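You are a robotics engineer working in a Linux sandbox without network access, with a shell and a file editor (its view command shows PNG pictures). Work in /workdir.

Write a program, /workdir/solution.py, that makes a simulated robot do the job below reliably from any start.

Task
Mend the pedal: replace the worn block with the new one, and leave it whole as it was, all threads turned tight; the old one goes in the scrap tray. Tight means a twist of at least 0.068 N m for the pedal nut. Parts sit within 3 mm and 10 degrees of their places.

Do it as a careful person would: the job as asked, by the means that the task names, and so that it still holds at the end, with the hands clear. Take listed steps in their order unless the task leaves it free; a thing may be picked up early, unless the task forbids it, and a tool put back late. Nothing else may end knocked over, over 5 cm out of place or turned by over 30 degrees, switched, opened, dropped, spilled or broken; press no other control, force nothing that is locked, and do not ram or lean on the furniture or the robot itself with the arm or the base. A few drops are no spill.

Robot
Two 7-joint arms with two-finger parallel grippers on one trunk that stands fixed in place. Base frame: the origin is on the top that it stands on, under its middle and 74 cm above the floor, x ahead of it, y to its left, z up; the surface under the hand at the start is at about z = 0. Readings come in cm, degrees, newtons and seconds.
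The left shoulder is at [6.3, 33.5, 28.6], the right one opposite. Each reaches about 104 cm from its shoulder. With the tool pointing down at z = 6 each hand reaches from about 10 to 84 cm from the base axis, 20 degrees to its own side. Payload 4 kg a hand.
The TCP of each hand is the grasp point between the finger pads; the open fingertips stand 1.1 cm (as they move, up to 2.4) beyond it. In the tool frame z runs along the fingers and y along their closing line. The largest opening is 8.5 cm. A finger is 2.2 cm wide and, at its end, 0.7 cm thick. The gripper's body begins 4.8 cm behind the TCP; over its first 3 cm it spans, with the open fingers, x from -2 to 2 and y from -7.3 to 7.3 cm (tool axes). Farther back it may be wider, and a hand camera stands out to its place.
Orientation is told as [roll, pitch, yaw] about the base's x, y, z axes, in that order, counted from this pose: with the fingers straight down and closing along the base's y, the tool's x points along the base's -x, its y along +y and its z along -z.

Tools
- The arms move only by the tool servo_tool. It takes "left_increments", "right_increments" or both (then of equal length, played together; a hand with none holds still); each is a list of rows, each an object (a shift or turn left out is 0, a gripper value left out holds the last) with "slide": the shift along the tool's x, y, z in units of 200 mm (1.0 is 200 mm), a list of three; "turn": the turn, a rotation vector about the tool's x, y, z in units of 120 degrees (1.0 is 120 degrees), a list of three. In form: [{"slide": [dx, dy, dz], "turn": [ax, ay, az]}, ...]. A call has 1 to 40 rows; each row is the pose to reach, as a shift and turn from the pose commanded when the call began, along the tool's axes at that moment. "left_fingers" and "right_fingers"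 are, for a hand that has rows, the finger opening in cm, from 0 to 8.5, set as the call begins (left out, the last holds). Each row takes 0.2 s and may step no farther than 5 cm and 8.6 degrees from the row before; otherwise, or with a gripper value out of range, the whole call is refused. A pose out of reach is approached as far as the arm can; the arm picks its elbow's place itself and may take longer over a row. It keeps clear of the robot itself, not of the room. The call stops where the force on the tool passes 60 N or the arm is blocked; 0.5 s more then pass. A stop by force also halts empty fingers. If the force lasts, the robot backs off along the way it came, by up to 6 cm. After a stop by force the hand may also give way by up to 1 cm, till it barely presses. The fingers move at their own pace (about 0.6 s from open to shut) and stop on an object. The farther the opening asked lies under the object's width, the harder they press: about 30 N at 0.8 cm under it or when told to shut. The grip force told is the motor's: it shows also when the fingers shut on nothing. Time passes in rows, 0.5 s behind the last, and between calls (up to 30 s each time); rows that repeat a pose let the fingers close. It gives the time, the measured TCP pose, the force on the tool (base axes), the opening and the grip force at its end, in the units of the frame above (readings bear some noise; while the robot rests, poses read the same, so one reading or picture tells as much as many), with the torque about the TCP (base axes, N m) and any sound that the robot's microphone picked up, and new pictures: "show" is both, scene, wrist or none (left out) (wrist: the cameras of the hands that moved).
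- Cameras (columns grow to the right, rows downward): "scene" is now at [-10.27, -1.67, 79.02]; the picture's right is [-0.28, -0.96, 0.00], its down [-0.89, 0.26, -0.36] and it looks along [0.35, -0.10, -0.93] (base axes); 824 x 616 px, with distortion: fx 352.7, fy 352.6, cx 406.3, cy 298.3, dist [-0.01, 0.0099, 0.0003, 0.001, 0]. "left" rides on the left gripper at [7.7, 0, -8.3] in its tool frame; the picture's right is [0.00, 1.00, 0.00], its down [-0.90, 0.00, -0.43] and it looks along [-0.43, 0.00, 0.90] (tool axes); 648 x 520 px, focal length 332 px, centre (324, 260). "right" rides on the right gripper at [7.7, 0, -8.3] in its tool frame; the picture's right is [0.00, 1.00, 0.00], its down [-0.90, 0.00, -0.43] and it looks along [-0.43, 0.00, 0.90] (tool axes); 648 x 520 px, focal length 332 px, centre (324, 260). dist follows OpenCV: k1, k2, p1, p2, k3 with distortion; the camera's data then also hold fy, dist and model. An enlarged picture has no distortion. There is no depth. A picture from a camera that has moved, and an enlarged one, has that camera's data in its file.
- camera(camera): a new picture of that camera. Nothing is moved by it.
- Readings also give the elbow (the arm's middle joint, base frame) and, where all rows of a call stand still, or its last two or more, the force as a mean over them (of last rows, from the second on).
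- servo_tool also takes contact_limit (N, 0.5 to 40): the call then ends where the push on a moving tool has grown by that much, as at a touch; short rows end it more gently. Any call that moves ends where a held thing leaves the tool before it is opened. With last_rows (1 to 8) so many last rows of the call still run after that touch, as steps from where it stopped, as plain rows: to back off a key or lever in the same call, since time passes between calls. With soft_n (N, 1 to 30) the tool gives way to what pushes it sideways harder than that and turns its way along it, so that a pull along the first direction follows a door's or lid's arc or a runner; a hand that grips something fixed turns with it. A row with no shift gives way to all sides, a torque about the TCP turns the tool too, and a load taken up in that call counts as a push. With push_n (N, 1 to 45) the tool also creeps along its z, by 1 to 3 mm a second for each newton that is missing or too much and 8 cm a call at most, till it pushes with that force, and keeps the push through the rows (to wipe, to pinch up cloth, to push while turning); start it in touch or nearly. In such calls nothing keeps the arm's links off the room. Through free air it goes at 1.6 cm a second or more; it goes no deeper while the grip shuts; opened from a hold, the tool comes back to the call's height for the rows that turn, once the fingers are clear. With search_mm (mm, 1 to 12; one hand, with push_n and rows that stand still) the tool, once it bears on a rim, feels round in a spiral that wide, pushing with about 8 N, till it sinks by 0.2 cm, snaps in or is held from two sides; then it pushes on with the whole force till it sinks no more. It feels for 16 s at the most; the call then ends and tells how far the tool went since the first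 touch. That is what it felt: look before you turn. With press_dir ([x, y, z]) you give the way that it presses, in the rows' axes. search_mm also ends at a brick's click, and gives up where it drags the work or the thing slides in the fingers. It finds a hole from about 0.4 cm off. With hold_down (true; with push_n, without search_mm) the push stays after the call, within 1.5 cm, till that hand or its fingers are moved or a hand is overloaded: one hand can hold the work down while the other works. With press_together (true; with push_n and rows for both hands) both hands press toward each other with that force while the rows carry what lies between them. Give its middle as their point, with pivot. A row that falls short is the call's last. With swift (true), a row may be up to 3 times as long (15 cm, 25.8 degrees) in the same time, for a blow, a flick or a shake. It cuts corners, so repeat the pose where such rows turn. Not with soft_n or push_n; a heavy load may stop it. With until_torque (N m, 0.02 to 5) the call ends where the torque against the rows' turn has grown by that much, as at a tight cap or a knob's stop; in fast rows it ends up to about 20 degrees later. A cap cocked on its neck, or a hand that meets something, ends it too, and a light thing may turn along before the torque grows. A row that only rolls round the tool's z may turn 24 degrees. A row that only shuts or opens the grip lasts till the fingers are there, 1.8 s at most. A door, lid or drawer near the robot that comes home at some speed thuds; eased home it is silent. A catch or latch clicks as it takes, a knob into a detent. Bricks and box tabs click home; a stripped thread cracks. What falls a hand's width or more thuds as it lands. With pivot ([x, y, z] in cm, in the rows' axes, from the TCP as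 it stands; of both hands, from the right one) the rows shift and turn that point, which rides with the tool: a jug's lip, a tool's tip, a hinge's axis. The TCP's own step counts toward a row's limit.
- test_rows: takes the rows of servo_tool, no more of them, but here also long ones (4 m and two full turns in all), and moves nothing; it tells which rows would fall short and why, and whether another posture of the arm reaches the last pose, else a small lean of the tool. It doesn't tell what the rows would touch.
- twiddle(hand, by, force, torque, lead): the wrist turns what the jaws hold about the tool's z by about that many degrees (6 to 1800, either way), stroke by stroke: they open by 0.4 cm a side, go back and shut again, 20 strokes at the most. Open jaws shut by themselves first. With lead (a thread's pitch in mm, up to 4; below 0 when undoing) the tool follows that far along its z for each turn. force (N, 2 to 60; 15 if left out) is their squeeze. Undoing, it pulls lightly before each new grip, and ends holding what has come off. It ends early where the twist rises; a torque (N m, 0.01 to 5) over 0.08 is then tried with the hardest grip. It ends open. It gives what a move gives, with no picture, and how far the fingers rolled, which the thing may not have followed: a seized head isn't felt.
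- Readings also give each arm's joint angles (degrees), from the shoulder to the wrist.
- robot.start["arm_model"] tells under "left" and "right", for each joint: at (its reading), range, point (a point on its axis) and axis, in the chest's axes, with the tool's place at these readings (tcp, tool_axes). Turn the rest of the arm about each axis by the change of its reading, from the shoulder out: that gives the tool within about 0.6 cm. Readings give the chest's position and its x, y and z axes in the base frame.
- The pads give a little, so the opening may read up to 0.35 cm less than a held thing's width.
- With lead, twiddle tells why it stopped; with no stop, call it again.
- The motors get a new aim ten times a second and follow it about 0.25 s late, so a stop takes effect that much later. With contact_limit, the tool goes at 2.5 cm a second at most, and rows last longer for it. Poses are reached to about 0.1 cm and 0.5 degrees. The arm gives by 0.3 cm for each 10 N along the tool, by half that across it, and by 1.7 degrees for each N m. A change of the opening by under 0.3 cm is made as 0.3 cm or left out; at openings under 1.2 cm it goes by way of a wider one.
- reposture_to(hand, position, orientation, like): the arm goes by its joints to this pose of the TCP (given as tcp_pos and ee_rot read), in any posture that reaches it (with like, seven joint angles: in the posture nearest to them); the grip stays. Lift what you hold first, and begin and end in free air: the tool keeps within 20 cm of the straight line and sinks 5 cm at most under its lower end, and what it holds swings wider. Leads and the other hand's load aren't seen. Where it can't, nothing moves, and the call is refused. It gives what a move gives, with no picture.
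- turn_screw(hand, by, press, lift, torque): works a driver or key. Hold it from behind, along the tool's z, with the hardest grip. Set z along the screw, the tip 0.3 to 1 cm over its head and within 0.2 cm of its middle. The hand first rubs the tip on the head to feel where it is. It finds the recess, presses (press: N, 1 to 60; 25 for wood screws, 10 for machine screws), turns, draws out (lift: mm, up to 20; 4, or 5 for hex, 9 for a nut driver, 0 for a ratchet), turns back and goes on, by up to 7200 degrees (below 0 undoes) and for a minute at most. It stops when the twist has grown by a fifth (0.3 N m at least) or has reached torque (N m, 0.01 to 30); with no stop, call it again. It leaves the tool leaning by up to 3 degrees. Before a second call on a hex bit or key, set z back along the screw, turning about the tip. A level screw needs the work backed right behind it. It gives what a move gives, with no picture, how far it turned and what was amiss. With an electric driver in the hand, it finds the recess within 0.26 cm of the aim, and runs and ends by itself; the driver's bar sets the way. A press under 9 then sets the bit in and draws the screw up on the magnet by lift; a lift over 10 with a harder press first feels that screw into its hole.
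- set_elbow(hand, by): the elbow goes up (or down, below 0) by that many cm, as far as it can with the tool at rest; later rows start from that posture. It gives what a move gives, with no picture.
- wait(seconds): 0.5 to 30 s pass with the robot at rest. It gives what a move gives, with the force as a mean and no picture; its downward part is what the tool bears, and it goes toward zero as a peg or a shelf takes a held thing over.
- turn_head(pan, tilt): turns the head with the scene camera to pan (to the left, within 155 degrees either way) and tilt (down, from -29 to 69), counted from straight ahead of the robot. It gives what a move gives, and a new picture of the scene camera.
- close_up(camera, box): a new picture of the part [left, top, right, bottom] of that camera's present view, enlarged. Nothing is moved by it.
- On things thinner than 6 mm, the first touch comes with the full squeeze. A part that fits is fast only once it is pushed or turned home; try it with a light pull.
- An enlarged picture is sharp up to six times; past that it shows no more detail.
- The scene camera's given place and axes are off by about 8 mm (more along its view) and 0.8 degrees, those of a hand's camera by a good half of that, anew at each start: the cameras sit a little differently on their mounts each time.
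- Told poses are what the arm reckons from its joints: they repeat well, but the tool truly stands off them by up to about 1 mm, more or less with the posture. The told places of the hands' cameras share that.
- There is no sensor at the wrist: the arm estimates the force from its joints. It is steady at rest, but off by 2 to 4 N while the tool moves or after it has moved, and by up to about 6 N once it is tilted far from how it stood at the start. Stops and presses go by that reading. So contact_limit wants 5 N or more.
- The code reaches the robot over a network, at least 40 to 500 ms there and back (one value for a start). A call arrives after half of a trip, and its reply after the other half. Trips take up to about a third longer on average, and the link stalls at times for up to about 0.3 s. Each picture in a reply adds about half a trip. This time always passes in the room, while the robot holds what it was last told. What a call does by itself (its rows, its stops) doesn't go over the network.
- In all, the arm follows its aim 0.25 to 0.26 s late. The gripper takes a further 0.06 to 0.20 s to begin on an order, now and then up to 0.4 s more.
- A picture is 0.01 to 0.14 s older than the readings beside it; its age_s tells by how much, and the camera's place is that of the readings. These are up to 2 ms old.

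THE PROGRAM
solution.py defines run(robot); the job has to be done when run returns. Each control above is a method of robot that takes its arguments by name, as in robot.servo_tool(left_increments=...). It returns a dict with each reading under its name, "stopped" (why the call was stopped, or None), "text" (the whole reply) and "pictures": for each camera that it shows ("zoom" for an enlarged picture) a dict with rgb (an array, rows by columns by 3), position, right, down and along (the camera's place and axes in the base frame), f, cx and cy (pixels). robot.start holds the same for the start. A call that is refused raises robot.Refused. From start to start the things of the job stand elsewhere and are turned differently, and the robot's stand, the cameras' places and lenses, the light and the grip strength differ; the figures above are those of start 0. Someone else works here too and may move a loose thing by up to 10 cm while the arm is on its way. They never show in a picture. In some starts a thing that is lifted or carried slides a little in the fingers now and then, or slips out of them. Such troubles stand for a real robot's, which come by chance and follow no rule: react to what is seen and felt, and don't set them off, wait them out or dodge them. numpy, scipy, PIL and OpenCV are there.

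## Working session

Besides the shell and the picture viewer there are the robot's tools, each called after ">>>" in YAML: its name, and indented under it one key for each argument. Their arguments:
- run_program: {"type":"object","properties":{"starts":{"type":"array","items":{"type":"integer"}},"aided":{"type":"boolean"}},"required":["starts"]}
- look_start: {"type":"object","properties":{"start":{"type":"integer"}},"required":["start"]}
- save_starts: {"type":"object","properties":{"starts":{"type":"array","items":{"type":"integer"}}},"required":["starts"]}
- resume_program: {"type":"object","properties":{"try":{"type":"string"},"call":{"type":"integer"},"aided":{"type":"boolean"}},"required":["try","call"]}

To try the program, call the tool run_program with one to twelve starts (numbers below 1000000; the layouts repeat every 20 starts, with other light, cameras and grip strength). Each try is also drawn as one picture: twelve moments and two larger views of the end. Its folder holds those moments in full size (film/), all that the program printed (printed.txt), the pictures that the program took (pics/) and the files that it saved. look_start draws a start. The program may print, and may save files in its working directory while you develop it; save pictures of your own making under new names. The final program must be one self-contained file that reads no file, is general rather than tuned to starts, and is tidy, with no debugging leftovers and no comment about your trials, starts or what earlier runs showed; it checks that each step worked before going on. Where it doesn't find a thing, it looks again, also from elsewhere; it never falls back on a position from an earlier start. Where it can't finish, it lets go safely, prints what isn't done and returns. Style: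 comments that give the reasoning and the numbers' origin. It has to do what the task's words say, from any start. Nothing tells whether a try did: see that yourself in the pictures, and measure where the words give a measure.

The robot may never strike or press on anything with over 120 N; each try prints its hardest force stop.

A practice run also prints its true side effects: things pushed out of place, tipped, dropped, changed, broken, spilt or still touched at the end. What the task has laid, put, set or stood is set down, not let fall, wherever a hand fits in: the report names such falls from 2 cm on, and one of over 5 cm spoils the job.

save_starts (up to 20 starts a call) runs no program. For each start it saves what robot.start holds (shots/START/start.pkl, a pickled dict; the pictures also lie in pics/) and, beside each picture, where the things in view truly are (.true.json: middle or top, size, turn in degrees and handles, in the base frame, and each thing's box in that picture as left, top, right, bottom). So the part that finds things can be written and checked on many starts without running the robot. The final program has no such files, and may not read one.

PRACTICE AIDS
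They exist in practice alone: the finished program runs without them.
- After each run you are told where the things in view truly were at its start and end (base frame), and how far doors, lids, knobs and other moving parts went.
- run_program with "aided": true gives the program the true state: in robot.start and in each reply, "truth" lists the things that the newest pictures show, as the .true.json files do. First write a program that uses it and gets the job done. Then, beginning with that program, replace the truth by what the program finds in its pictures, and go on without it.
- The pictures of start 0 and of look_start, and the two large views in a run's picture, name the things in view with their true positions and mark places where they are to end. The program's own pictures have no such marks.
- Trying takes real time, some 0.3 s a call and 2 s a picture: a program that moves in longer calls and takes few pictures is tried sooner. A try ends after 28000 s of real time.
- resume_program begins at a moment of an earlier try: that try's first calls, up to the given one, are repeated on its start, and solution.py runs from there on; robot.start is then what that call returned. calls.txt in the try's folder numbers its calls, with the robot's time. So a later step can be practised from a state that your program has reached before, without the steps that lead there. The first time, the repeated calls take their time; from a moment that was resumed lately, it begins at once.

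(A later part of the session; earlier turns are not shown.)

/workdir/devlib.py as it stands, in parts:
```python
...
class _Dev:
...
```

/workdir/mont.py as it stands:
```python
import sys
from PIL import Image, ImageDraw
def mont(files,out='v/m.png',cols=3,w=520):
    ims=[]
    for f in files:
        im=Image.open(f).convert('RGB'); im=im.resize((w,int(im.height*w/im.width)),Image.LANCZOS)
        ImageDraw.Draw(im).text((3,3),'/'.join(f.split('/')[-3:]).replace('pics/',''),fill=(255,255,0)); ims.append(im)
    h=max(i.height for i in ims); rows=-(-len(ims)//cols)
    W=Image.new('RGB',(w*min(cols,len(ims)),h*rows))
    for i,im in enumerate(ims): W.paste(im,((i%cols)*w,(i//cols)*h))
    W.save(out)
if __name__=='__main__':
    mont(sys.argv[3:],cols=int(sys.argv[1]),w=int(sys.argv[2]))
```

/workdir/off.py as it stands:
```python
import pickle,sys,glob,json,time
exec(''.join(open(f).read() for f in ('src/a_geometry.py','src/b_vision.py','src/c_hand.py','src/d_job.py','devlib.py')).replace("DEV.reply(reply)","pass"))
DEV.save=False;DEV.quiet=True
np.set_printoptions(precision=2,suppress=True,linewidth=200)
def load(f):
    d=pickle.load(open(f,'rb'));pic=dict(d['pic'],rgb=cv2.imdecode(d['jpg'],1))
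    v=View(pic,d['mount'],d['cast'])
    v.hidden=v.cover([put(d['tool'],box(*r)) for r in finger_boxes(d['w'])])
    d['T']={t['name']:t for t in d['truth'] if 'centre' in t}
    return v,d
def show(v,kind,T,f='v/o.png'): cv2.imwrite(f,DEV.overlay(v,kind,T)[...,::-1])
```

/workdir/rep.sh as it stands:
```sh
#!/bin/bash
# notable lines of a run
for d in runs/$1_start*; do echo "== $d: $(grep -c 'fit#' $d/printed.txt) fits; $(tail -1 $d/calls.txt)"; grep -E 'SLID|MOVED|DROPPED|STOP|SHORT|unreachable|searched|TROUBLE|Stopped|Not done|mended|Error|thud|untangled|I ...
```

>>> run_program:
  starts: [6,7,17,18]
  aided: true

```text
start 6: the program ran to its end; ended at 876 s after 450 calls; force stops 0; side effects: none; picture: runs/027_start6/film.png
truly, at the start (base frame, cm): rubber block middle [18.5, 1.3, 9.4], turned -90.0 degrees; new block middle [23.3, 18.4, 4.7], turned -88.0 degrees; end plate middle [18.5, -2.0, 13.3], turned -90.0 degrees; pedal nut middle [18.5, 1.3, 14.0], turned -90.0 degrees; pedal nut middle [18.5, -5.3, 14.0], turned -90.0 degrees; pedal cap middle [18.5, -2.0, 14.2], turned -90.0 degrees; worn block middle [18.5, -5.3, 9.4], turned -90.0 degrees; ped scrap top [18.0, -18.5, 1.3], turned -90.0 degrees; pedal leaflet middle [39.9, 5.6, 13.3], turned -91.0 degrees; scrap tray middle [18.0, -18.5, 2.3], turned -90.0 degrees; pedal body middle [18.5, -2.0, 7.5], turned -90.0 degrees
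truly, at the end (base frame, cm): rubber block middle [18.7, 1.4, 9.4], turned -90.0 degrees; new block middle [18.7, -5.2, 9.4], turned -180.0 degrees; end plate middle [18.7, -1.9, 13.3], turned -90.0 degrees; pedal nut middle [18.7, 1.4, 14.0], turned -103.0 degrees; pedal nut middle [18.7, -5.2, 14.0], turned -63.0 degrees; pedal cap middle [18.7, -1.9, 14.2], turned -153.0 degrees; worn block middle [20.1, -15.4, 5.1], turned -90.0 degrees; ped scrap top [18.1, -18.4, 1.3], turned -90.0 degrees; pedal leaflet middle [39.9, 5.6, 13.3], turned -91.0 degrees; pedal body middle [18.7, -1.9, 7.5], turned -90.0 degrees; pedal board middle [18.1, -1.9, 0.8], turned -90.0 degrees; scrap tray middle [18.1, -18.4, 2.3], turned -90.0 degrees
                                                                                                                                                                                                                                                                                                                                                                                                                                                                                                                                                                                                                                                                                                                                                                                                                                                                                                                                                                                                                                                                                                                                                                                                                                                                                                                                                                                                                                                                                                                                                                                                                                                                                                                    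                                                                                                                                                                                                                                                                                                                                                                                                                                                                                                                                                                                                                                                                                                                                                                                                                                                                              .

start 7: the program ran to its end; ended at 1053 s after 539 calls; force stops 0; side effects: none; picture: runs/027_start7/film.png
truly, at the start (base frame, cm): rubber block middle [23.5, 21.3, 9.4], turned -90.0 degrees; new block middle [24.5, 9.9, 4.7], turned -1.0 degrees; end plate middle [23.5, 18.0, 13.3], turned -90.0 degrees; pedal nut middle [23.5, 21.3, 14.0], turned -90.0 degrees; pedal nut middle [23.5, 14.7, 14.0], turned -90.0 degrees; pedal cap middle [23.5, 18.0, 14.2], turned -90.0 degrees; worn block middle [23.5, 14.7, 9.4], turned -90.0 degrees; ped scrap top [23.0, 1.5, 1.3], turned -90.0 degrees; pedal leaflet middle [47.0, 8.5, 13.3], turned -92.0 degrees; scrap tray middle [23.0, 1.5, 2.3], turned -90.0 degrees; pedal body middle [23.5, 18.0, 7.5], turned -90.0 degrees; pedal board middle [23.0, 18.0, 0.8], turned -90.0 degrees
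truly, at the end (base frame, cm): rubber block middle [23.8, 21.4, 9.4], turned -91.0 degrees; new block middle [23.7, 14.7, 9.4], turned -1.0 degrees; end plate middle [23.8, 18.0, 13.3], turned -91.0 degrees; pedal nut middle [23.8, 21.3, 14.0], turned -116.0 degrees; pedal nut middle [23.7, 14.7, 14.0], turned 77.0 degrees; pedal cap middle [23.7, 18.0, 14.2], turned 164.0 degrees; worn block middle [23.0, 1.5, 5.1], turned -90.0 degrees; ped scrap top [23.1, 1.5, 1.3], turned -90.0 degrees; pedal body middle [23.7, 18.0, 7.5], turned -91.0 degrees; pedal board middle [23.1, 18.0, 0.8], turned -90.0 degrees; scrap tray middle [23.1, 1.5, 2.3], turned -90.0 degrees; pedal leaflet middle [47.0, 8.5, 13.3], turned -92.0 degrees
                                                                                                                                                                                                                                                                                                                                                                                                                                                                                                                                                                                                                                                                                                                                                                                                                                                                                                                                                                                                                                                                                                                                                                                                                                                                                                                                                                                                                                                                                                                                                                                                                                                                                                                            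                                                                                                                                                                                                                                                                                                                                                                                                                                                                                                                                                                                                                                                                                                                                                                                                                                                                      .

start 17: the program ran to its end; ended at 1004 s after 457 calls; force stops 0; side effects: none; picture: runs/027_start17/film.png
truly, at the start (base frame, cm): rubber block middle [28.5, 6.3, 9.4], turned -90.0 degrees; new block middle [31.7, 19.4, 4.7], turned 78.0 degrees; end plate middle [28.5, 3.0, 13.3], turned -90.0 degrees; pedal nut middle [28.5, 6.3, 14.0], turned -90.0 degrees; pedal nut middle [28.5, -0.3, 14.0], turned -90.0 degrees; pedal cap middle [28.5, 3.0, 14.2], turned -90.0 degrees; worn block middle [28.5, -0.3, 9.4], turned -90.0 degrees; ped scrap top [25.9, -10.0, 1.3], turned -89.0 degrees; pedal leaflet middle [55.6, -6.3, 13.3], turned -90.0 degrees; scrap tray middle [25.9, -10.0, 2.3], turned -89.0 degrees; pedal body middle [28.5, 3.0, 7.5], turned -90.0 degrees; pedal board middle [28.0, 3.0, 0.8], turned -90.0 degrees
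truly, at the end (base frame, cm): rubber block middle [28.5, 6.3, 9.4], turned -90.0 degrees; new block middle [28.4, -0.3, 9.4], turned 89.0 degrees; end plate middle [28.5, 3.0, 13.3], turned -90.0 degrees; pedal nut middle [28.5, 6.3, 14.0], turned 127.0 degrees; pedal nut middle [28.4, -0.3, 14.0], turned -168.0 degrees; pedal cap middle [28.5, 3.0, 14.2], turned -61.0 degrees; worn block middle [25.8, -11.1, 5.1], turned -180.0 degrees; ped scrap top [25.9, -10.0, 1.3], turned -89.0 degrees; pedal body middle [28.5, 3.0, 7.5], turned -90.0 degrees; pedal board middle [28.0, 3.0, 0.8], turned -90.0 degrees; pedal leaflet middle [55.6, -6.3, 13.3], turned -90.0 degrees; scrap tray middle [25.9, -10.0, 2.3], turned -89.0 degrees
                                                                                                                                                                                                                                                                                                                                                                                                                                                                                                                                                                                                                                                                                                                                                                                                                                                                                                                                                                                                                                                                                                                                                                                                                                                                                                                                                                                                                                                                                                                                                                                                                                                                                                                         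                                                                                                                                                                                                                                                                                                                                                                                                                                                                                                                                                                                                                                                                                                                                                                                                                                                                         .

start 18: the program ran to its end; ended at 1013 s after 470 calls; force stops 0; side effects: none; picture: runs/027_start18/film.png
truly, at the start (base frame, cm): rubber block middle [23.5, 16.3, 9.4], turned -90.0 degrees; new block middle [29.0, 33.6, 4.7], turned -61.0 degrees; end plate middle [23.5, 13.0, 13.3], turned -90.0 degrees; pedal nut middle [23.5, 16.3, 14.0], turned -90.0 degrees; pedal nut middle [23.5, 9.7, 14.0], turned -90.0 degrees; pedal cap middle [23.5, 13.0, 14.2], turned -90.0 degrees; worn block middle [23.5, 9.7, 9.4], turned -90.0 degrees; ped scrap top [23.0, -3.5, 1.3], turned -90.0 degrees; pedal leaflet middle [48.0, 8.4, 13.3], turned -96.0 degrees; pedal body middle [23.5, 13.0, 7.5], turned -90.0 degrees; scrap tray middle [23.0, -3.5, 2.3], turned -90.0 degrees; pedal board middle [23.0, 13.0, 0.8], turned -90.0 degrees
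truly, at the end (base frame, cm): rubber block middle [23.4, 16.4, 9.4], turned -90.0 degrees; new block middle [23.4, 9.8, 9.4], turned -180.0 degrees; end plate middle [23.4, 13.1, 13.3], turned -90.0 degrees; pedal nut middle [23.4, 16.4, 14.0], turned 92.0 degrees; pedal nut middle [23.4, 9.8, 14.0], turned 76.0 degrees; pedal cap middle [23.4, 13.1, 14.2], turned -90.0 degrees; worn block middle [23.0, -3.4, 5.1], turned -90.0 degrees; ped scrap top [23.0, -3.5, 1.3], turned -90.0 degrees; pedal body middle [23.4, 13.1, 7.5], turned -90.0 degrees; pedal board middle [23.0, 13.0, 0.8], turned -90.0 degrees; scrap tray middle [23.0, -3.5, 2.3], turned -90.0 degrees; pedal leaflet middle [48.0, 8.4, 13.3], turned -96.0 degrees
                                                                                                                                                                                                                                                                                                                                                                                                                                                                                                                                                                                                                                                                                                                                                                                                                                                                                                                                                                                                                                                                                                                                                                                                                                                                                                                                                                                                                                                                                                                                                                                                                                                                                                                           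                                                                                                                                                                                                                                                                                                                                                                                                                                                                                                                                                                                                                                                                                                                                                                                                                                                                       .
```

```bash
cd /workdir && cat >> devlib.py <<'E'
import builtins as _b
_log=open('log.txt','w',buffering=1)
def print(*a,**k):
    _b.print(*a,file=_log,**k)
    if a and isinstance(a[0],str) and a[0].startswith(('The pedal is','Stopped','Not done')): _b.print(*a)
_Dev.end=lambda s:None
E
sed -i 's/exec(.*$/&/' off.py && sed -i "s/.replace(\"DEV.reply(reply)\",\"pass\"))/.replace(\"DEV.reply(reply)\",\"pass\").split('import builtins as _b')[0])/" off.py && ./rep.sh 027 210 22; sed -i 's/printed.txt/log.txt/g' rep.sh
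```

```text
== runs/027_start17: 104 fits; 457 1004.0 s camera
   SLIDSEEN second nut [-0.24 -0.02  3.07] rot [-0.3 14.3  0. ] q 0.61 after 0.50 pedal nut foot~[-0.02 -0.15  2.49] t0 (hand tilt -1)
[ 387.6] SHORT of [  30.5   30.9    5.4 -120.   -14.3]: p [30.3  30.56  5.62] yaw -120.2 tilt -9.5 w 1.00 F [ 0.5 -0.6  0.7] el [22.1, 5.6, 33.61]  
   TROUBLE move <- set_down <- put_aside <- strip <- persist <run_path>.Failed: the arm did not get where it was sent
   SLID second nut [-0.04 -0.03  2.  ] t9 -> [-0.04 -0.03  1.99] t1 at 396.2 (held 18.5 s)
   SLIDSEEN new block [-0.2   0.    8.21] rot [-0.2 -1.   0.1] q 0.74 after 0.66 new block foot~[ 0.09 -0.02  8.06] t0 (hand tilt -0)
The pedal is mended.
== runs/027_start18: 100 fits; 470 1013.2 s servo_tool
   SLID cap [-0.    0.02  2.2 ] t0 -> [-0.17 -0.01  1.78] t0 at 957.6 (held 12.4 s)
[ 960.7] SHORT of [ 23.4  13.2  19.  -90.5   0.5]: p [23.31 13.07 18.32] yaw -90.5 tilt 0.4 w 3.60 F [-0.5  0.2 -3.6] el [21.48, -15.2, 63.41]  
   TROUBLE move <- rise <- slide_on <- refit <- persist <run_path>.Failed: the arm did not get where it was sent
   SLID cap [ 0.01 -0.01  2.17] t1 -> [-0.08 -0.01  1.85] t0 at 982.5 (held 11.4 s)
[ 985.6] SHORT of [ 23.4  13.2  19.  -90.   -0.1]: p [23.39 13.19 18.37] yaw -90.0 tilt -0.1 w 3.60 F [ 0.5  1.  -2.8] el [21.42, -14.89, 63.29]  
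   TROUBLE move <- rise <- slide_on <- refit <- persist <run_path>.Failed: the arm did not get where it was sent
   SLID cap [ 0.09 -0.    2.18] t1 -> [-0.03  0.02  1.73] t0 at 1006.6 (held 11.1 s)
[1009.9] SHORT of [ 23.4  13.1  18.9 -90.3   0.3]: p [23.34 13.09 18.25] yaw -90.3 tilt 0.1 w 3.60 F [-0.2  0.4 -3.1] el [21.28, -14.99, 63.42]  
   TROUBLE move <- rise <- slide_on <- refit <- persist <run_path>.Failed: the arm did not get where it was sent
   TROUBLE move <- rise <- slide_on <- refit <- persist <- do <- run <run_path>.Failed: the arm did not get where it was sent
Stopped: the arm did not get where it was sent.
Not done: refit the cap, the last check.
== runs/027_start6: 99 fits; 450 876.2 s camera
[  13.0] untangled [17.4, 0.8, 6.3, 85.0, -0.2, 93.9, 169.0]: p [ 37.58 -26.54  42.01] yaw 0.1 tilt -0.3 w 8.52 F [-0.7  1.6 -0.2] el [6.8, -33.3, 70.7]  
   STOPPED AGAIN 14.34 after 14.78
   STOPPED AGAIN 14.00 after 14.34
   STOPPED AGAIN 13.71 after 14.00
The pedal is mended.
== runs/027_start7: 129 fits; 539 1053.1 s servo_tool
   SLID new block [-0.45 -0.01  4.27] t0 -> [-0.45  0.    4.21] t15 at 460.4 (held 2.6 s)
   SLID new block [-0.49  0.03  4.22] t0 -> [-0.47 -0.02  4.56] t0 at 480.1 (held 22.3 s)
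[ 482.7] searched new block: over home 0.37: p [23.62 14.03 13.93] yaw -90.4 tilt 14.3 w 2.32 F [-1.1 -2.5  7.8] el [19.69, -16.69, 64.9]  rubber block [23.6, 21.3, 9.4] y-90 t0 | new block [23.6, 14.7, 9.4] y0
[ 486.8] searched new block: over home 0.37: p [23.61 14.04 13.93] yaw -90.4 tilt 14.3 w 2.32 F [-1.4 -2.5  8.1] el [19.69, -16.69, 64.9]  rubber block [23.6, 21.3, 9.4] y-90 t0 | new block [23.6, 14.7, 9.4] y0
   SLIDSEEN new block [-1.51  0.04  8.28] rot [ -0.  -14.2   0.3] q 0.91 after 0.67 new block foot~[-0.49  0.06  8.3 ] t0 (hand tilt 14)
[ 544.5] searched new block: over home 0.40: p [23.61 14.84 14.16] yaw -89.7 tilt -0.1 w 2.32 F [-1.1  0.1  0.5] el [20.9, -11.71, 61.61]  rubber block [23.6, 21.3, 9.4] y-90 t0 | new block [23.6, 14.7, 9.8] y0
[ 957.0] SHORT of [ 23.7  18.   19.3 -90.4   0.4]: p [23.66 18.01 18.31] yaw -90.4 tilt 0.5 w 3.60 F [-0.5 -0.3 -0.5] el [20.62, -11.1, 61.4]  
   TROUBLE move <- rise <- slide_on <- refit <- persist <run_path>.Failed: the arm did not get where it was sent
[ 981.9] SHORT of [ 23.7  18.2  19.2 -89.8   0.2]: p [23.72 18.17 18.36] yaw -89.7 tilt 0.1 w 3.60 F [-1.9  0.  -0.6] el [20.6, -10.78, 61.19]  
   TROUBLE move <- rise <- slide_on <- refit <- persist <run_path>.Failed: the arm did not get where it was sent
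   SLIDSEEN cap [-0.1  -0.    2.96] rot [ -0.2 -10.2  -0.3] q 0.91 after 0.45 pedal cap foot~[-0.01  0.04  2.92] t1 (hand tilt -0)
   STOPPED AGAIN 3.16 after 3.49
[1049.8] SHORT of [ 23.7  18.   19.2 -91.2  -0. ]: p [23.69 18.11 18.29] yaw -91.1 tilt 0.1 w 3.56 F [-0.5 -0.5  0.2] el [18.5, -10.3, 61.79]  
   TROUBLE move <- rise <- slide_on <- refit <- persist <run_path>.Failed: the arm did not get where it was sent
   TROUBLE move <- rise <- slide_on <- refit <- persist <- do <- run <run_path>.Failed: the arm did not get where it was sent
Stopped: the arm did not get where it was sent.
Not done: refit the cap, the last check.
```

```bash
cd /workdir && grep -n 'SLIDSEEN second' -B3 runs/027_start17/printed.txt | cut -c1-220; grep -n 'SLIDSEEN cap' -B8 runs/027_start7/printed.txt | cut -c1-220; grep -h 'seated cap\|lowered cap' runs/027_start*/printed.txt | cut -c1-130;  a=$(grep 'SLIDSEEN second' -B3 runs/027_start17/printed.txt | grep -o 'fit#[0-9]*' | head -1 | cut -c5-); b=$(grep 'SLIDSEEN cap' -B3 runs/027_start7/printed.txt | grep -o 'fit#[0-9]*' | head -1| cut -c5-); python3 mont.py 2 648 runs/027_start17/f$(printf %03d $a)_* runs/027_start7/f$(printf %03d $b)_*
```

```text
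81-      fit#40 NUT q 0.50 seen 0.58 at [30.02 29.98  3.42] yaw -119.8 tilt 0.3
82-      in hand [-0.02  0.    2.49] rot [-0.2  0.3  0. ] -> [ 0.03 -0.04  2.5 ] rot [-0.3  0.3  0. ] q 0.50 truth pedal nut foot~[-0.02 -0.15  2.49] t0 (hand tilt -1)
83-      fit#41 NUT q 0.61 seen 0.75 at [29.9  29.74  2.86] yaw -119.8 tilt 13.8
84:   SLIDSEEN second nut [-0.24 -0.02  3.07] rot [-0.3 14.3  0. ] q 0.61 after 0.50 pedal nut foot~[-0.02 -0.15  2.49] t0 (hand tilt -1)
297-      fit#114 PEDAL q 0.97 seen 0.82 at [23.71 18.08  0.96] yaw -0.3 tilt 0.0
298-      pedal truth pedal body [23.7, 18.1, 7.5] y-90 t0
299-[ 989.4] closed on cap: p [23.69 18.11 16.24] yaw -90.6 tilt -0.2 w 2.56 F [-1.5  0.4  0.2] el [21.0, -10.1, 60.51]  
300-   HEARD ['heard: pop']
301-[ 991.9] lifted cap: p [23.75 18.12 18.52] yaw -90.6 tilt -0.2 w 2.56 F [-1.3 -0.2 -0.1] el [20.5, -10.79, 61.19]  pedal cap [23.8, 18.1, 16.3] y-82 t1 | pedal body [23.7, 18.0, 7.5] y-91 t0
302-      fit#115 CAP q 0.45 seen 0.73 at [23.76 18.22 15.8 ] yaw -90.3 tilt 0.5
303-      in hand [-0.02  0.    2.68] rot [-0.3  0.2 -0.3] -> [0.11 0.   2.72] rot [-0.3  0.2 -0.3] q 0.45 truth pedal cap foot~[-0.01  0.04  2.92] t1 (hand tilt -0)
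304-      fit#116 CAP q 0.91 seen 0.77 at [23.76 18.01 15.56] yaw -90.3 tilt 10.4
305:   SLIDSEEN cap [-0.1  -0.    2.96] rot [ -0.2 -10.2  -0.3] q 0.91 after 0.45 pedal cap foot~[-0.01  0.04  2.92] t1 (hand tilt -0)
[ 986.8] lowered cap: over home 0.08: p [28.53  3.05 16.39] yaw -91.1 tilt 0.1 w 2.56 F [ 1.  -1.9  0.3] el [21.41, -21.32, 66.0] 
[ 989.5] seated cap True: over home -0.03: p [28.47  3.02 16.28] yaw -91.1 tilt 0.1 w 2.56 F [ 0.4 -1.4  0.9] el [21.19, -21.19, 6
[ 955.0] lowered cap: over home 0.07: p [23.38 13.1  16.5 ] yaw -90.4 tilt 0.1 w 2.58 F [ 0.5  1.  -0.2] el [21.9, -14.42, 62.78] 
[ 957.6] seated cap True: over home -0.45: p [23.41 13.15 15.98] yaw -90.5 tilt 0.5 w 2.58 F [-0.8 -0.8 11.4] el [21.89, -14.19, 6
[ 979.9] lowered cap: over home 0.10: p [23.4  13.1  16.57] yaw -90.0 tilt -0.3 w 2.58 F [-0.6  1.   0.3] el [21.69, -14.2, 62.8] 
[ 982.5] seated cap True: over home -0.42: p [23.41 13.18 16.05] yaw -90.0 tilt -0.1 w 2.58 F [-1.8 -2.1 10.1] el [21.91, -13.99, 
[1003.9] lowered cap: over home 0.08: p [23.41 13.   16.48] yaw -90.3 tilt 0.2 w 2.58 F [ 0.2  0.4 -0.8] el [21.79, -14.41, 62.9] 
[1006.6] seated cap True: over home -0.47: p [23.37 13.12 15.93] yaw -90.3 tilt 0.2 w 2.58 F [ 0.7 -0.8 11. ] el [21.61, -14.1, 62
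[ 861.1] lowered cap: over home 0.04: p [18.7  -1.86 16.41] yaw -90.0 tilt 0.5 w 2.56 F [-1.8  0.2  1.5] el [21.11, -26.4, 67.29] 
[ 863.3] seated cap True: over home -0.06: p [18.73 -1.88 16.31] yaw -90.0 tilt 0.4 w 2.56 F [-2.3  1.1  1.7] el [21.29, -26.29, 6
[ 951.2] lowered cap: over home 0.13: p [23.67 18.02 16.53] yaw -90.4 tilt 0.2 w 2.56 F [-0.5 -0.8  1.1] el [20.91, -10.41, 60.79]
[ 953.8] seated cap True: over home -0.09: p [23.66 18.03 16.31] yaw -90.4 tilt 0.4 w 2.56 F [-1.6 -5.  16.3] el [20.91, -10.41, 6
[ 976.1] lowered cap: over home 0.08: p [23.7  18.15 16.56] yaw -89.7 tilt 0.1 w 2.56 F [-0.8 -1.1  0.6] el [20.91, -10.31, 60.7] 
[ 978.8] seated cap True: over home -0.25: p [23.72 18.21 16.23] yaw -89.7 tilt 0.3 w 2.56 F [-3.1 -4.7 14.4] el [21.19, -10.31, 6
[1044.0] lowered cap: over home 0.05: p [23.69 18.06 16.47] yaw -91.1 tilt -0.4 w 2.60 F [-1.1 -0.4  1.2] el [18.62, -9.5, 61.21] 
[1046.6] seated cap True: over home -0.17: p [23.74 18.04 16.25] yaw -91.1 tilt -0.0 w 2.60 F [-2.7 -4.6 16.4] el [18.79, -9.61, 6
```

View /workdir/v/m.png

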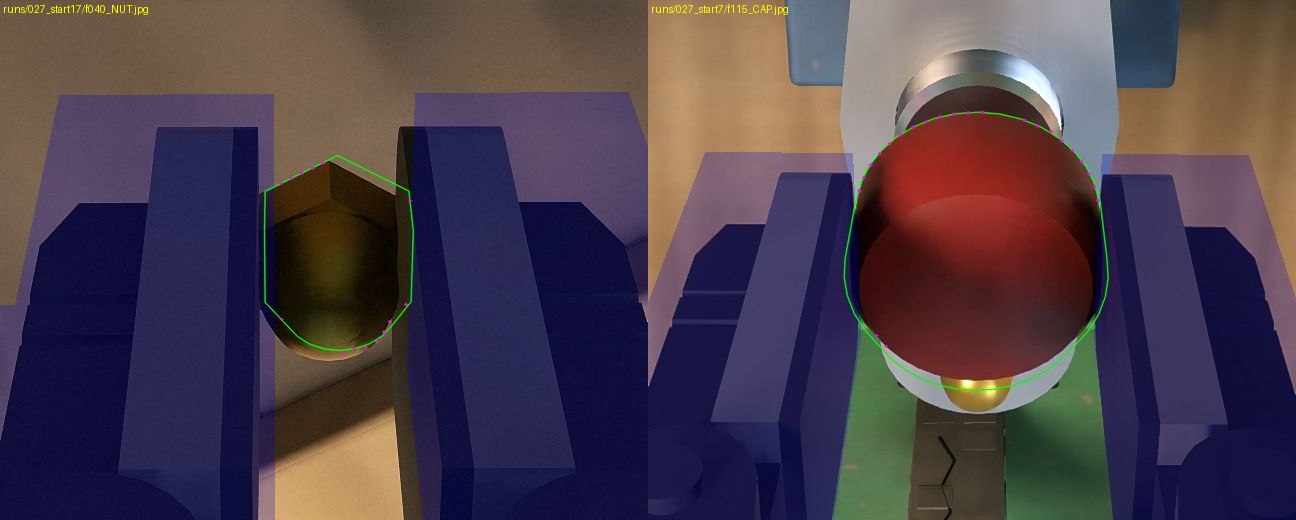

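```bash
cd /workdir && cat src/a_geometry.py && cat src/b_vision.py
```

```text
"""Mend the pedal with the right hand: cap, nuts and end plate off, blocks swapped, all back on.

Every place comes from the cameras: the outline of a part's known shape is fitted to the edges
in a picture.  Heights are then settled by touch.  Lengths are in cm and angles in degrees.
"""
from collections import namedtuple
from contextlib import suppress
from dataclasses import dataclass, replace
from functools import cache
from itertools import product

import cv2
import numpy as np
from scipy.spatial import cKDTree
from scipy.spatial.transform import Rotation


class Failed(Exception):
    """A step did not work."""


class Dropped(Failed):
    """The held part has left the fingers."""


# ------------------------------------------------------------------------------- poses and shapes

def turn(axis, degrees):
    return Rotation.from_euler(axis, degrees, degrees=True).as_matrix()


def pose(place=(0, 0, 0), axes=np.eye(3)):
    T = np.eye(4)
    T[:3, :3], T[:3, 3] = axes, place
    return T


def put(T, points):
    return np.asarray(points, float) @ T[:3, :3].T + T[:3, 3]


def nudged(T, change, axes=np.eye(3)):
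    """T shifted by change[:3] and turned about its own origin by change[3:], along these axes."""
    spin = Rotation.from_rotvec(axes @ change[3:], degrees=True).as_matrix()
    return pose(T[:3, 3] + axes @ change[:3], spin @ T[:3, :3])


def heading(vector):
    return np.degrees(np.arctan2(vector[1], vector[0]))


def nearest(angle, to, period):
    """The angle that equals this one up to whole periods and lies nearest to another."""
    return angle + period * np.round((to - angle) / period)


def lathe(profile, x=0.0, y=0.0, sides=36):
    """Points of an upright round body, from its (radius, height) pairs."""
    angles = np.arange(sides) * 2 * np.pi / sides
    return np.array([(x + r * np.cos(a), y + r * np.sin(a), z) for r, z in profile for a in angles])


def box(xs, ys, zs):
    return np.array(list(product(xs, ys, zs)), float)


def slab(x, y, profile):
    """A body with rounded upright edges: a lathed profile at each of the corners (±x, ±y)."""
    return np.vstack([lathe(profile, a, b, 12) for a in (-x, x) for b in (-y, y)])


# The parts' measures, taken from close pictures of them.  Each has its origin in the middle of
# its foot; the pedal and its end plate are long in y.
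ROD_Y = 3.3             # the rods stand this far from the axle
BASE_TOP = 2.8          # heights on the pedal: the top of its base,
BLOCK_SEAT = 4.7        # the blocks' feet,
PLATE_SEAT = 12.3       # the underside of the end plate,
PLATE_TOP = 12.6        # its top, which bears the nuts and the cap,
ROD_TOP = 13.3          # the ends of the rods and of the axle,
PEDAL_TOP = 14.0        # and the top of the cap
BOARD_TOP = 0.9         # over the table
TRAY_FLOOR = 0.4
PITCH = 0.1             # M6

# An outline is the rim of a convex set of points as the camera sees it.  Inside it the picture
# has the named colour (None: any colour that differs from the outside); the bodies in "behind"
# belong to the same thing and may hide it.
Outline = namedtuple('Outline', 'points colour samples behind', defaults=((),))


@dataclass(eq=False)
class Kind:
    body: np.ndarray
    outlines: list
    colour: str         # what gives it away in a whole picture
    width: float        # across the jaws
    height: float
    period: int         # the turn after which it looks the same
    grip: float = 0     # how far over its foot the fingertips hold it
    falls: tuple = ()   # the angles at which it comes to rest when it is tipped over
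    slack: float = 0.03     # how far its true outline may lie off this one


CAP_BODY = lathe([(1.3, 0), (1.3, 1.0), (1.07, 1.4)])
CAP = Kind(CAP_BODY, [Outline(CAP_BODY, 'red', 60)], 'red', 2.6, 1.4, 30, 0.4, (90, 180))

NUT_BODY = np.vstack([lathe([(0.577, 0), (0.577, 0.5)], sides=6),
                      lathe([(0.46 * np.cos(e), 0.67 + 0.46 * np.sin(e))
                             for e in np.radians(range(0, 91, 15))], sides=24)])
NUT = Kind(NUT_BODY, [Outline(NUT_BODY, 'brass', 48)], 'brass', 1.0, 1.13, 60, 0, (90,))

# The plate is gripped across its middle, so here it lies with its length along the tool's x.
PLATE_BODY = np.vstack([lathe([(1.3, 0), (1.3, 0.3)], x) for x in (-ROD_Y, ROD_Y)]
                       + [box([0], (-1.7, 1.7), (0, 0.3))])
PLATE = Kind(PLATE_BODY, [Outline(PLATE_BODY, None, 110), Outline(lathe([(1.03, 0.3)]), None, 30)]
             + [Outline(lathe([(0.33, 0.3)], x), None, 12) for x in (-ROD_Y, ROD_Y)],
             'odd', 3.4, 0.3, 180)

BORE = Outline(lathe([(0.33, 7.6)]), None, 14)
BLOCK_BODY = np.vstack([slab(1.025, 1.025, [(0.1, 0), (0.1, 7.6)]),                 # the core and its tread
                        box((-1.2, 1.2), (-0.85, 0.85), (0.25, 7.35)), box((-0.85, 0.85), (-1.2, 1.2), (0.25, 7.35))])
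BLOCK = Kind(BLOCK_BODY, [Outline(BLOCK_BODY, 'rubber', 110), BORE], 'rubber', 2.3, 7.6, 90, 5.6, (90,), 0.05)
WORN_BODY = slab(1, 1, [(0.1, 0), (0.1, 7.6)])
WORN = replace(BLOCK, body=WORN_BODY, outlines=[Outline(WORN_BODY, None, 110), BORE], colour='odd')

TRAY_BODY = slab(4.82, 4.38, [(0.9, 0), (1.1, 2.8)])
TRAY = Kind(TRAY_BODY, [Outline(TRAY_BODY, 'green', 100)], 'green', 11.0, 2.8, 180, slack=0.1)
TRAY_INSIDE = 5.5, 5.0

BOARD_HALF = 10, 23.5
BOARD_BODY = box((-10, 10), (-23.5, 23.5), (-BOARD_TOP, 0))
BOARD = Kind(BOARD_BODY, [Outline(BOARD_BODY, None, 200)], 'wood', 20, BOARD_TOP, 180)

BASE_BODY = slab(3.8, 4.8, [(0.2 * np.cos(e), 1.4 + np.sign(e) * 1.2 + 0.2 * np.sin(e))
                            for e in np.radians((-60, -30, -1, 1, 30, 60, 90))])
FRAME_BODY = slab(0.4, ROD_Y, [(1.3, 4.2), (1.3, PEDAL_TOP)])
PEDAL = Kind(np.vstack([BASE_BODY, FRAME_BODY]), [Outline(BASE_BODY, 'blue', 140, [FRAME_BODY])],
             'blue', 8.0, PEDAL_TOP, 180)

# While the pedal is whole, the cap and the plate give marks 10 cm nearer to the camera than the
# base.  Marks at two depths tell a camera that is shifted from one that is turned.
SEATED_CAP = Outline(CAP_BODY + (0, 0, PLATE_TOP), 'red', 60)
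SEATED_PLATE = Outline(put(pose((0, 0, PLATE_SEAT), turn('z', 90)), PLATE_BODY), None, 100,
                       [SEATED_CAP.points] + [NUT_BODY + (0, y, PLATE_TOP) for y in (-ROD_Y, ROD_Y)])
CAPPED_PEDAL = replace(PEDAL, outlines=PEDAL.outlines + [SEATED_CAP], colour='red')


def resting(kind, place, yaw, tipped=0):
    """The pose of a part that lies on the ground with its middle over a place."""
    axes = turn('z', yaw) @ turn('y', -tipped)
    if kind is NUT and tipped:
        axes = axes @ turn('z', 30)             # it lies on a flat, not on a corner
    middle = axes[:, 2] * kind.height / 2
    return pose(np.array(place) - (middle[0], middle[1], (kind.body @ axes[2]).min()), axes)


def ground_under(kind, T):
    """The place on the ground under a part's middle."""
    return np.append(put(T, (0, 0, kind.height / 2))[:2], put(T, kind.body)[:, 2].min())


def within(T, half, points):
    """Whether points lie over a rectangle with these half sides round T."""
    return np.all(abs(put(np.linalg.inv(T), points)[..., :2]) < half, axis=-1)


def on_end(T):
    return abs(T[2, 2]) > 0.85

# ----------------------------------------------------------------------------------------- vision

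def ramp(x, none, full):
    return np.clip((x - none) / (full - none), 0, 1).astype(np.float32)


def sample(image, pixels, outside=None):
    pixels = pixels.astype(np.float32)
    border = cv2.BORDER_REPLICATE if outside is None else cv2.BORDER_CONSTANT
    return cv2.remap(image, pixels[..., 0], pixels[..., 1], cv2.INTER_LINEAR,
                     borderMode=border, borderValue=outside or 0)


class View:
    """A picture with its camera, its colour classes and the pixels that are hidden in it."""

    WOOD = np.array([0.24, 0.35])       # log(R/G) and log(G/B) of the board in neutral light

    def __init__(self, picture, mount=np.zeros(6), cast=np.zeros(2)):
        self.rgb = picture['rgb'].astype(np.float32)
        self.told = pose(picture['position'],
                         np.column_stack([picture[axis] for axis in ('right', 'down', 'along')]))
        self.f, self.centre = picture['f'], np.array([picture['cx'], picture['cy']]) - 0.5
        self.remount(mount)
        self.hidden = np.zeros(self.rgb.shape[:2], np.float32)
        self.paint(cast)

    def remount(self, mount):
        self.camera = nudged(self.told, mount, self.told[:3, :3])

    def paint(self, cast):
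        """Ratios of the channels hardly change with shade or exposure; the 8 calms dark pixels."""
        self.log = np.log(cv2.GaussianBlur(self.rgb, (0, 0), 0.8) + 8)
        rg = self.log[..., 0] - self.log[..., 1] - cast[0]
        gb = self.log[..., 1] - self.log[..., 2] - cast[1]
        self.light = self.log.mean(2)
        warm = ramp(rg + gb, 0.1, 0.35)
        level = np.median(self.light[warm > 0.5]) if warm.mean() > 0.05 else np.median(self.light)
        green = ramp(rg, 0, -0.25) * ramp(gb, 0, 0.2)
        self.colours = {
            'wood': warm * ramp(rg, 0.55, 0.4) * ramp(gb, 0.8, 0.6),
            'green': green,
            'blue': ramp(rg + gb, 0.55, 0.2) * (1 - green),     # its sides mirror the wood a little
            'red': ramp(rg - 0.5 * np.maximum(gb, 0), 0.2, 0.5),
            'brass': ramp(gb, 0.45, 0.75) * ramp(rg, -0.2, 0) * ramp(rg, 0.75, 0.55),
            'rubber': ramp(abs(rg) + abs(gb), 0.42, 0.2) * ramp(self.light - level, -0.1, -0.5)}
        # Steel and faded rubber have no colour of their own: they only differ from what is round them.
        around = np.log(cv2.medianBlur(self.rgb.astype(np.uint8), 71).astype(np.float32) + 8)
        change = self.log - around
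        self.colours['odd'] = ramp(abs(change[..., 0] - change[..., 2]) + 0.3 * abs(change.mean(2)), 0.1, 0.35)

    def project(self, points):
        q = (points - self.camera[:3, 3]) @ self.camera[:3, :3]
        return q[..., :2] / np.maximum(q[..., 2:], 0.5) * self.f + self.centre

    def at_height(self, pixel, z):
        ray = self.camera[:3, :3] @ np.append((pixel - self.centre) / self.f, 1)
        return self.camera[:3, 3] + ray * (z - self.camera[2, 3]) / ray[2]

    def pixels_per_cm(self, point):
        return self.f / ((point - self.camera[:3, 3]) @ self.camera[:3, 2])

    def cover(self, bodies):
        mask = np.zeros(self.rgb.shape[:2], np.uint8)
        for body in bodies:
            cv2.fillConvexPoly(mask, cv2.convexHull(self.project(body).round().astype(np.int32)), 1)
        return cv2.dilate(mask, np.ones((7, 7), np.uint8)).astype(np.float32)

    def contrast(self, colour, inner, outer):
        """How much two sets of pixels look like the inside and the outside of a part (up to 1)."""
        if colour:
            return sample(self.colours[colour], inner) - sample(self.colours[colour], outer)
        step = sample(self.log, inner) - sample(self.log, outer)
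        return np.minimum(2 * np.linalg.norm(step, axis=-1), 1)

    def rim(self, outline, T):
        """Evenly spread points of an outline, in the part's frame, with their outward normals."""
        pixels = self.project(put(T, outline.points))
        a = cv2.convexHull(pixels.astype(np.float32), returnPoints=False).ravel()
        b = np.roll(a, -1)
        sides = pixels[b] - pixels[a]
        lengths = np.linalg.norm(sides, axis=1) + 1e-9
        ends = np.cumsum(lengths)
        along = (np.arange(outline.samples) + 0.5) * ends[-1] / outline.samples
        k = np.searchsorted(ends, along)
        share = ((ends[k] - along) / lengths[k])[:, None]
        points = outline.points[a[k]] * share + outline.points[b[k]] * (1 - share)
        normals = sides[k, ::-1] * (1, -1) / lengths[k, None]
        keep = np.ones(len(k), bool)
        if outline.behind:
            mask = self.cover([put(T, body) for body in outline.behind])
            keep = sample(mask, self.project(put(T, points))[None])[0] < 0.5
        return points[keep], normals[keep]

    def edges(self, kind, T, reach):
        """For each visible rim point: the nearby edge in the picture, and whether there is one."""
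        found = []
        for outline in kind.outlines:
            points, normals = self.rim(outline, T)
            if not len(points):
                continue
            pixels = self.project(put(T, points))
            steps = np.arange(-reach, reach + 0.5)
            line = pixels[:, None] + steps[:, None] * normals[:, None]
            strength = np.mean([self.contrast(outline.colour, line - d * normals[:, None],
                                              line + d * normals[:, None]) for d in (1, 2, 3, 4)], 0)
            best = np.argmax(strength - 0.15 * abs(steps) / reach, 1)
            # The colour class picks the edge; the steepest change of the raw picture places it.
            fine = steps[best, None] + np.arange(-3, 3.1, 0.5)
            line = pixels[:, None] + fine[..., None] * normals[:, None]
            tangent = normals[:, None, ::-1] * (1, -1)
            profile = sum(sample(self.rgb, line + d * tangent) for d in (-1.5, -0.5, 0.5, 1.5))
            slope = ((profile[:, 2:] - profile[:, :-2]) ** 2).sum(2)
            weight = np.maximum(slope - 0.4 * slope.max(1, keepdims=True), 0) + 1e-6
            offset = (weight * fine[:, 1:-1]).sum(1) / weight.sum(1)
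            seen = sample(self.hidden, pixels[None], outside=1)[0] < 0.5
            strong = strength[np.arange(len(best)), best] > 0.25
            found.append(np.column_stack([points, normals, (pixels * normals).sum(1) + offset,
                                          strong])[seen])
        return np.vstack(found) if found else np.zeros((0, 7))

    def misses(self, edges, T):
        """Distances in pixels from the rim points to their edges."""
        return (self.project(put(T, edges[:, :3])) * edges[:, 3:5]).sum(1) - edges[:, 5]


def sweep(view, kind, poses, span, axes=np.eye(3)):
    """The pose, among these and their shifts within ±span, whose outline shows most contrast."""
    span, scale = np.array(span, float), view.pixels_per_cm(poses[0][:3, 3])
    step = max(span.max() / 10, 2.5 / scale)
    while True:
        shifts = box(*[np.arange(-(s // step), s // step + 1) * step for s in span]) @ axes.T
        gap = max(2.0, 0.8 * step * scale)
        results = []
        for T in poses:
            total, count = np.zeros(len(shifts)), np.zeros(len(shifts))
            for outline in kind.outlines:
                points, normals = view.rim(outline, T)
                if len(points):
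                    pixels = view.project(put(T, points) + shifts[:, None])
                    seen = 1 - sample(view.hidden, pixels, outside=1)
                    contrast = view.contrast(outline.colour, pixels - gap * normals, pixels + gap * normals)
                    total += (contrast * seen).sum(1)
                    count += seen.sum(1)
            scores = total / (count + 30)       # a few lucky points must not beat a whole rim
            results.append((scores.max(), pose(shifts[scores.argmax()]) @ T))
        results.sort(key=lambda result: -result[0])
        if step * scale < 4:
            return results[0][1]
        poses = [T for _, T in results[:4]]
        span, step = np.minimum(span, 1.5 * step), step / 3


def solve(misses, count, tolerance):
    """Robust least squares; the unknowns are in units of their prior spread."""
    x = np.zeros(count)
    for _ in range(5):
        r = misses(x)
        J = np.column_stack([(misses(x + e) - r) / 1e-3 for e in 1e-3 * np.eye(count)])
        # Neighbouring edge points err alike, so each counts as good to 2 pixels only.
        w = 1 / (1 + (r / tolerance) ** 2) / 2 ** 2
        x -= np.linalg.solve(J.T @ (w[:, None] * J) + np.eye(count), J.T @ (w * r) + x)
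    return x


# quality: the share of the visible rim that lies on edges; seen: the visible share of the rim.
Fit = namedtuple('Fit', 'pose quality seen')


def fit(views, kind, start, spread, axes=np.eye(3), prior=None):
    """Moves a part till its outlines lie on the edges; spread limits its six ways to move."""
    spread, T = np.array(spread, float), start
    prior = start if prior is None else prior
    for reach in (8, 4, 3):
        edges = [view.edges(kind, T, reach) for view in views]
        strong = [e[e[:, 6] > 0] for e in edges]
        base = T if reach == 8 else prior

        def misses(x):
            moved = nudged(base, x * spread, axes)
            return np.concatenate([view.misses(e, moved) for view, e in zip(views, strong)])

        T = nudged(base, solve(misses, 6, reach / 3) * spread, axes)
    hits = sum(((abs(view.misses(e, T)) < max(1.2, kind.slack * view.pixels_per_cm(T[:3, 3])))).sum()
               for view, e in zip(views, strong))
    visible = sum(len(e) for e in edges)
    result = Fit(T, hits / max(visible, 20), visible / len(views) / sum(o.samples for o in kind.outlines))
    DEV.fit(views, kind, result)  #dev
    return result


def blobs(view, colour, radius, most):
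    """The pixels where a colour gathers over about that radius, the strongest first."""
    heat = cv2.GaussianBlur(view.colours[colour] * (1 - view.hidden), (0, 0), 0.6 * radius)
    size = 2 * int(2 * radius) + 1
    rows, columns = np.nonzero((heat >= cv2.dilate(heat, np.ones((size, size)))) & (heat > 0.25))
    found = []
    for k in np.argsort(-heat[rows, columns]):
        pixel = np.array([columns[k], rows[k]], float)
        if len(found) < most and all(np.linalg.norm(pixel - other) > 2 * radius for other in found):
            found.append(pixel)
    return found
```

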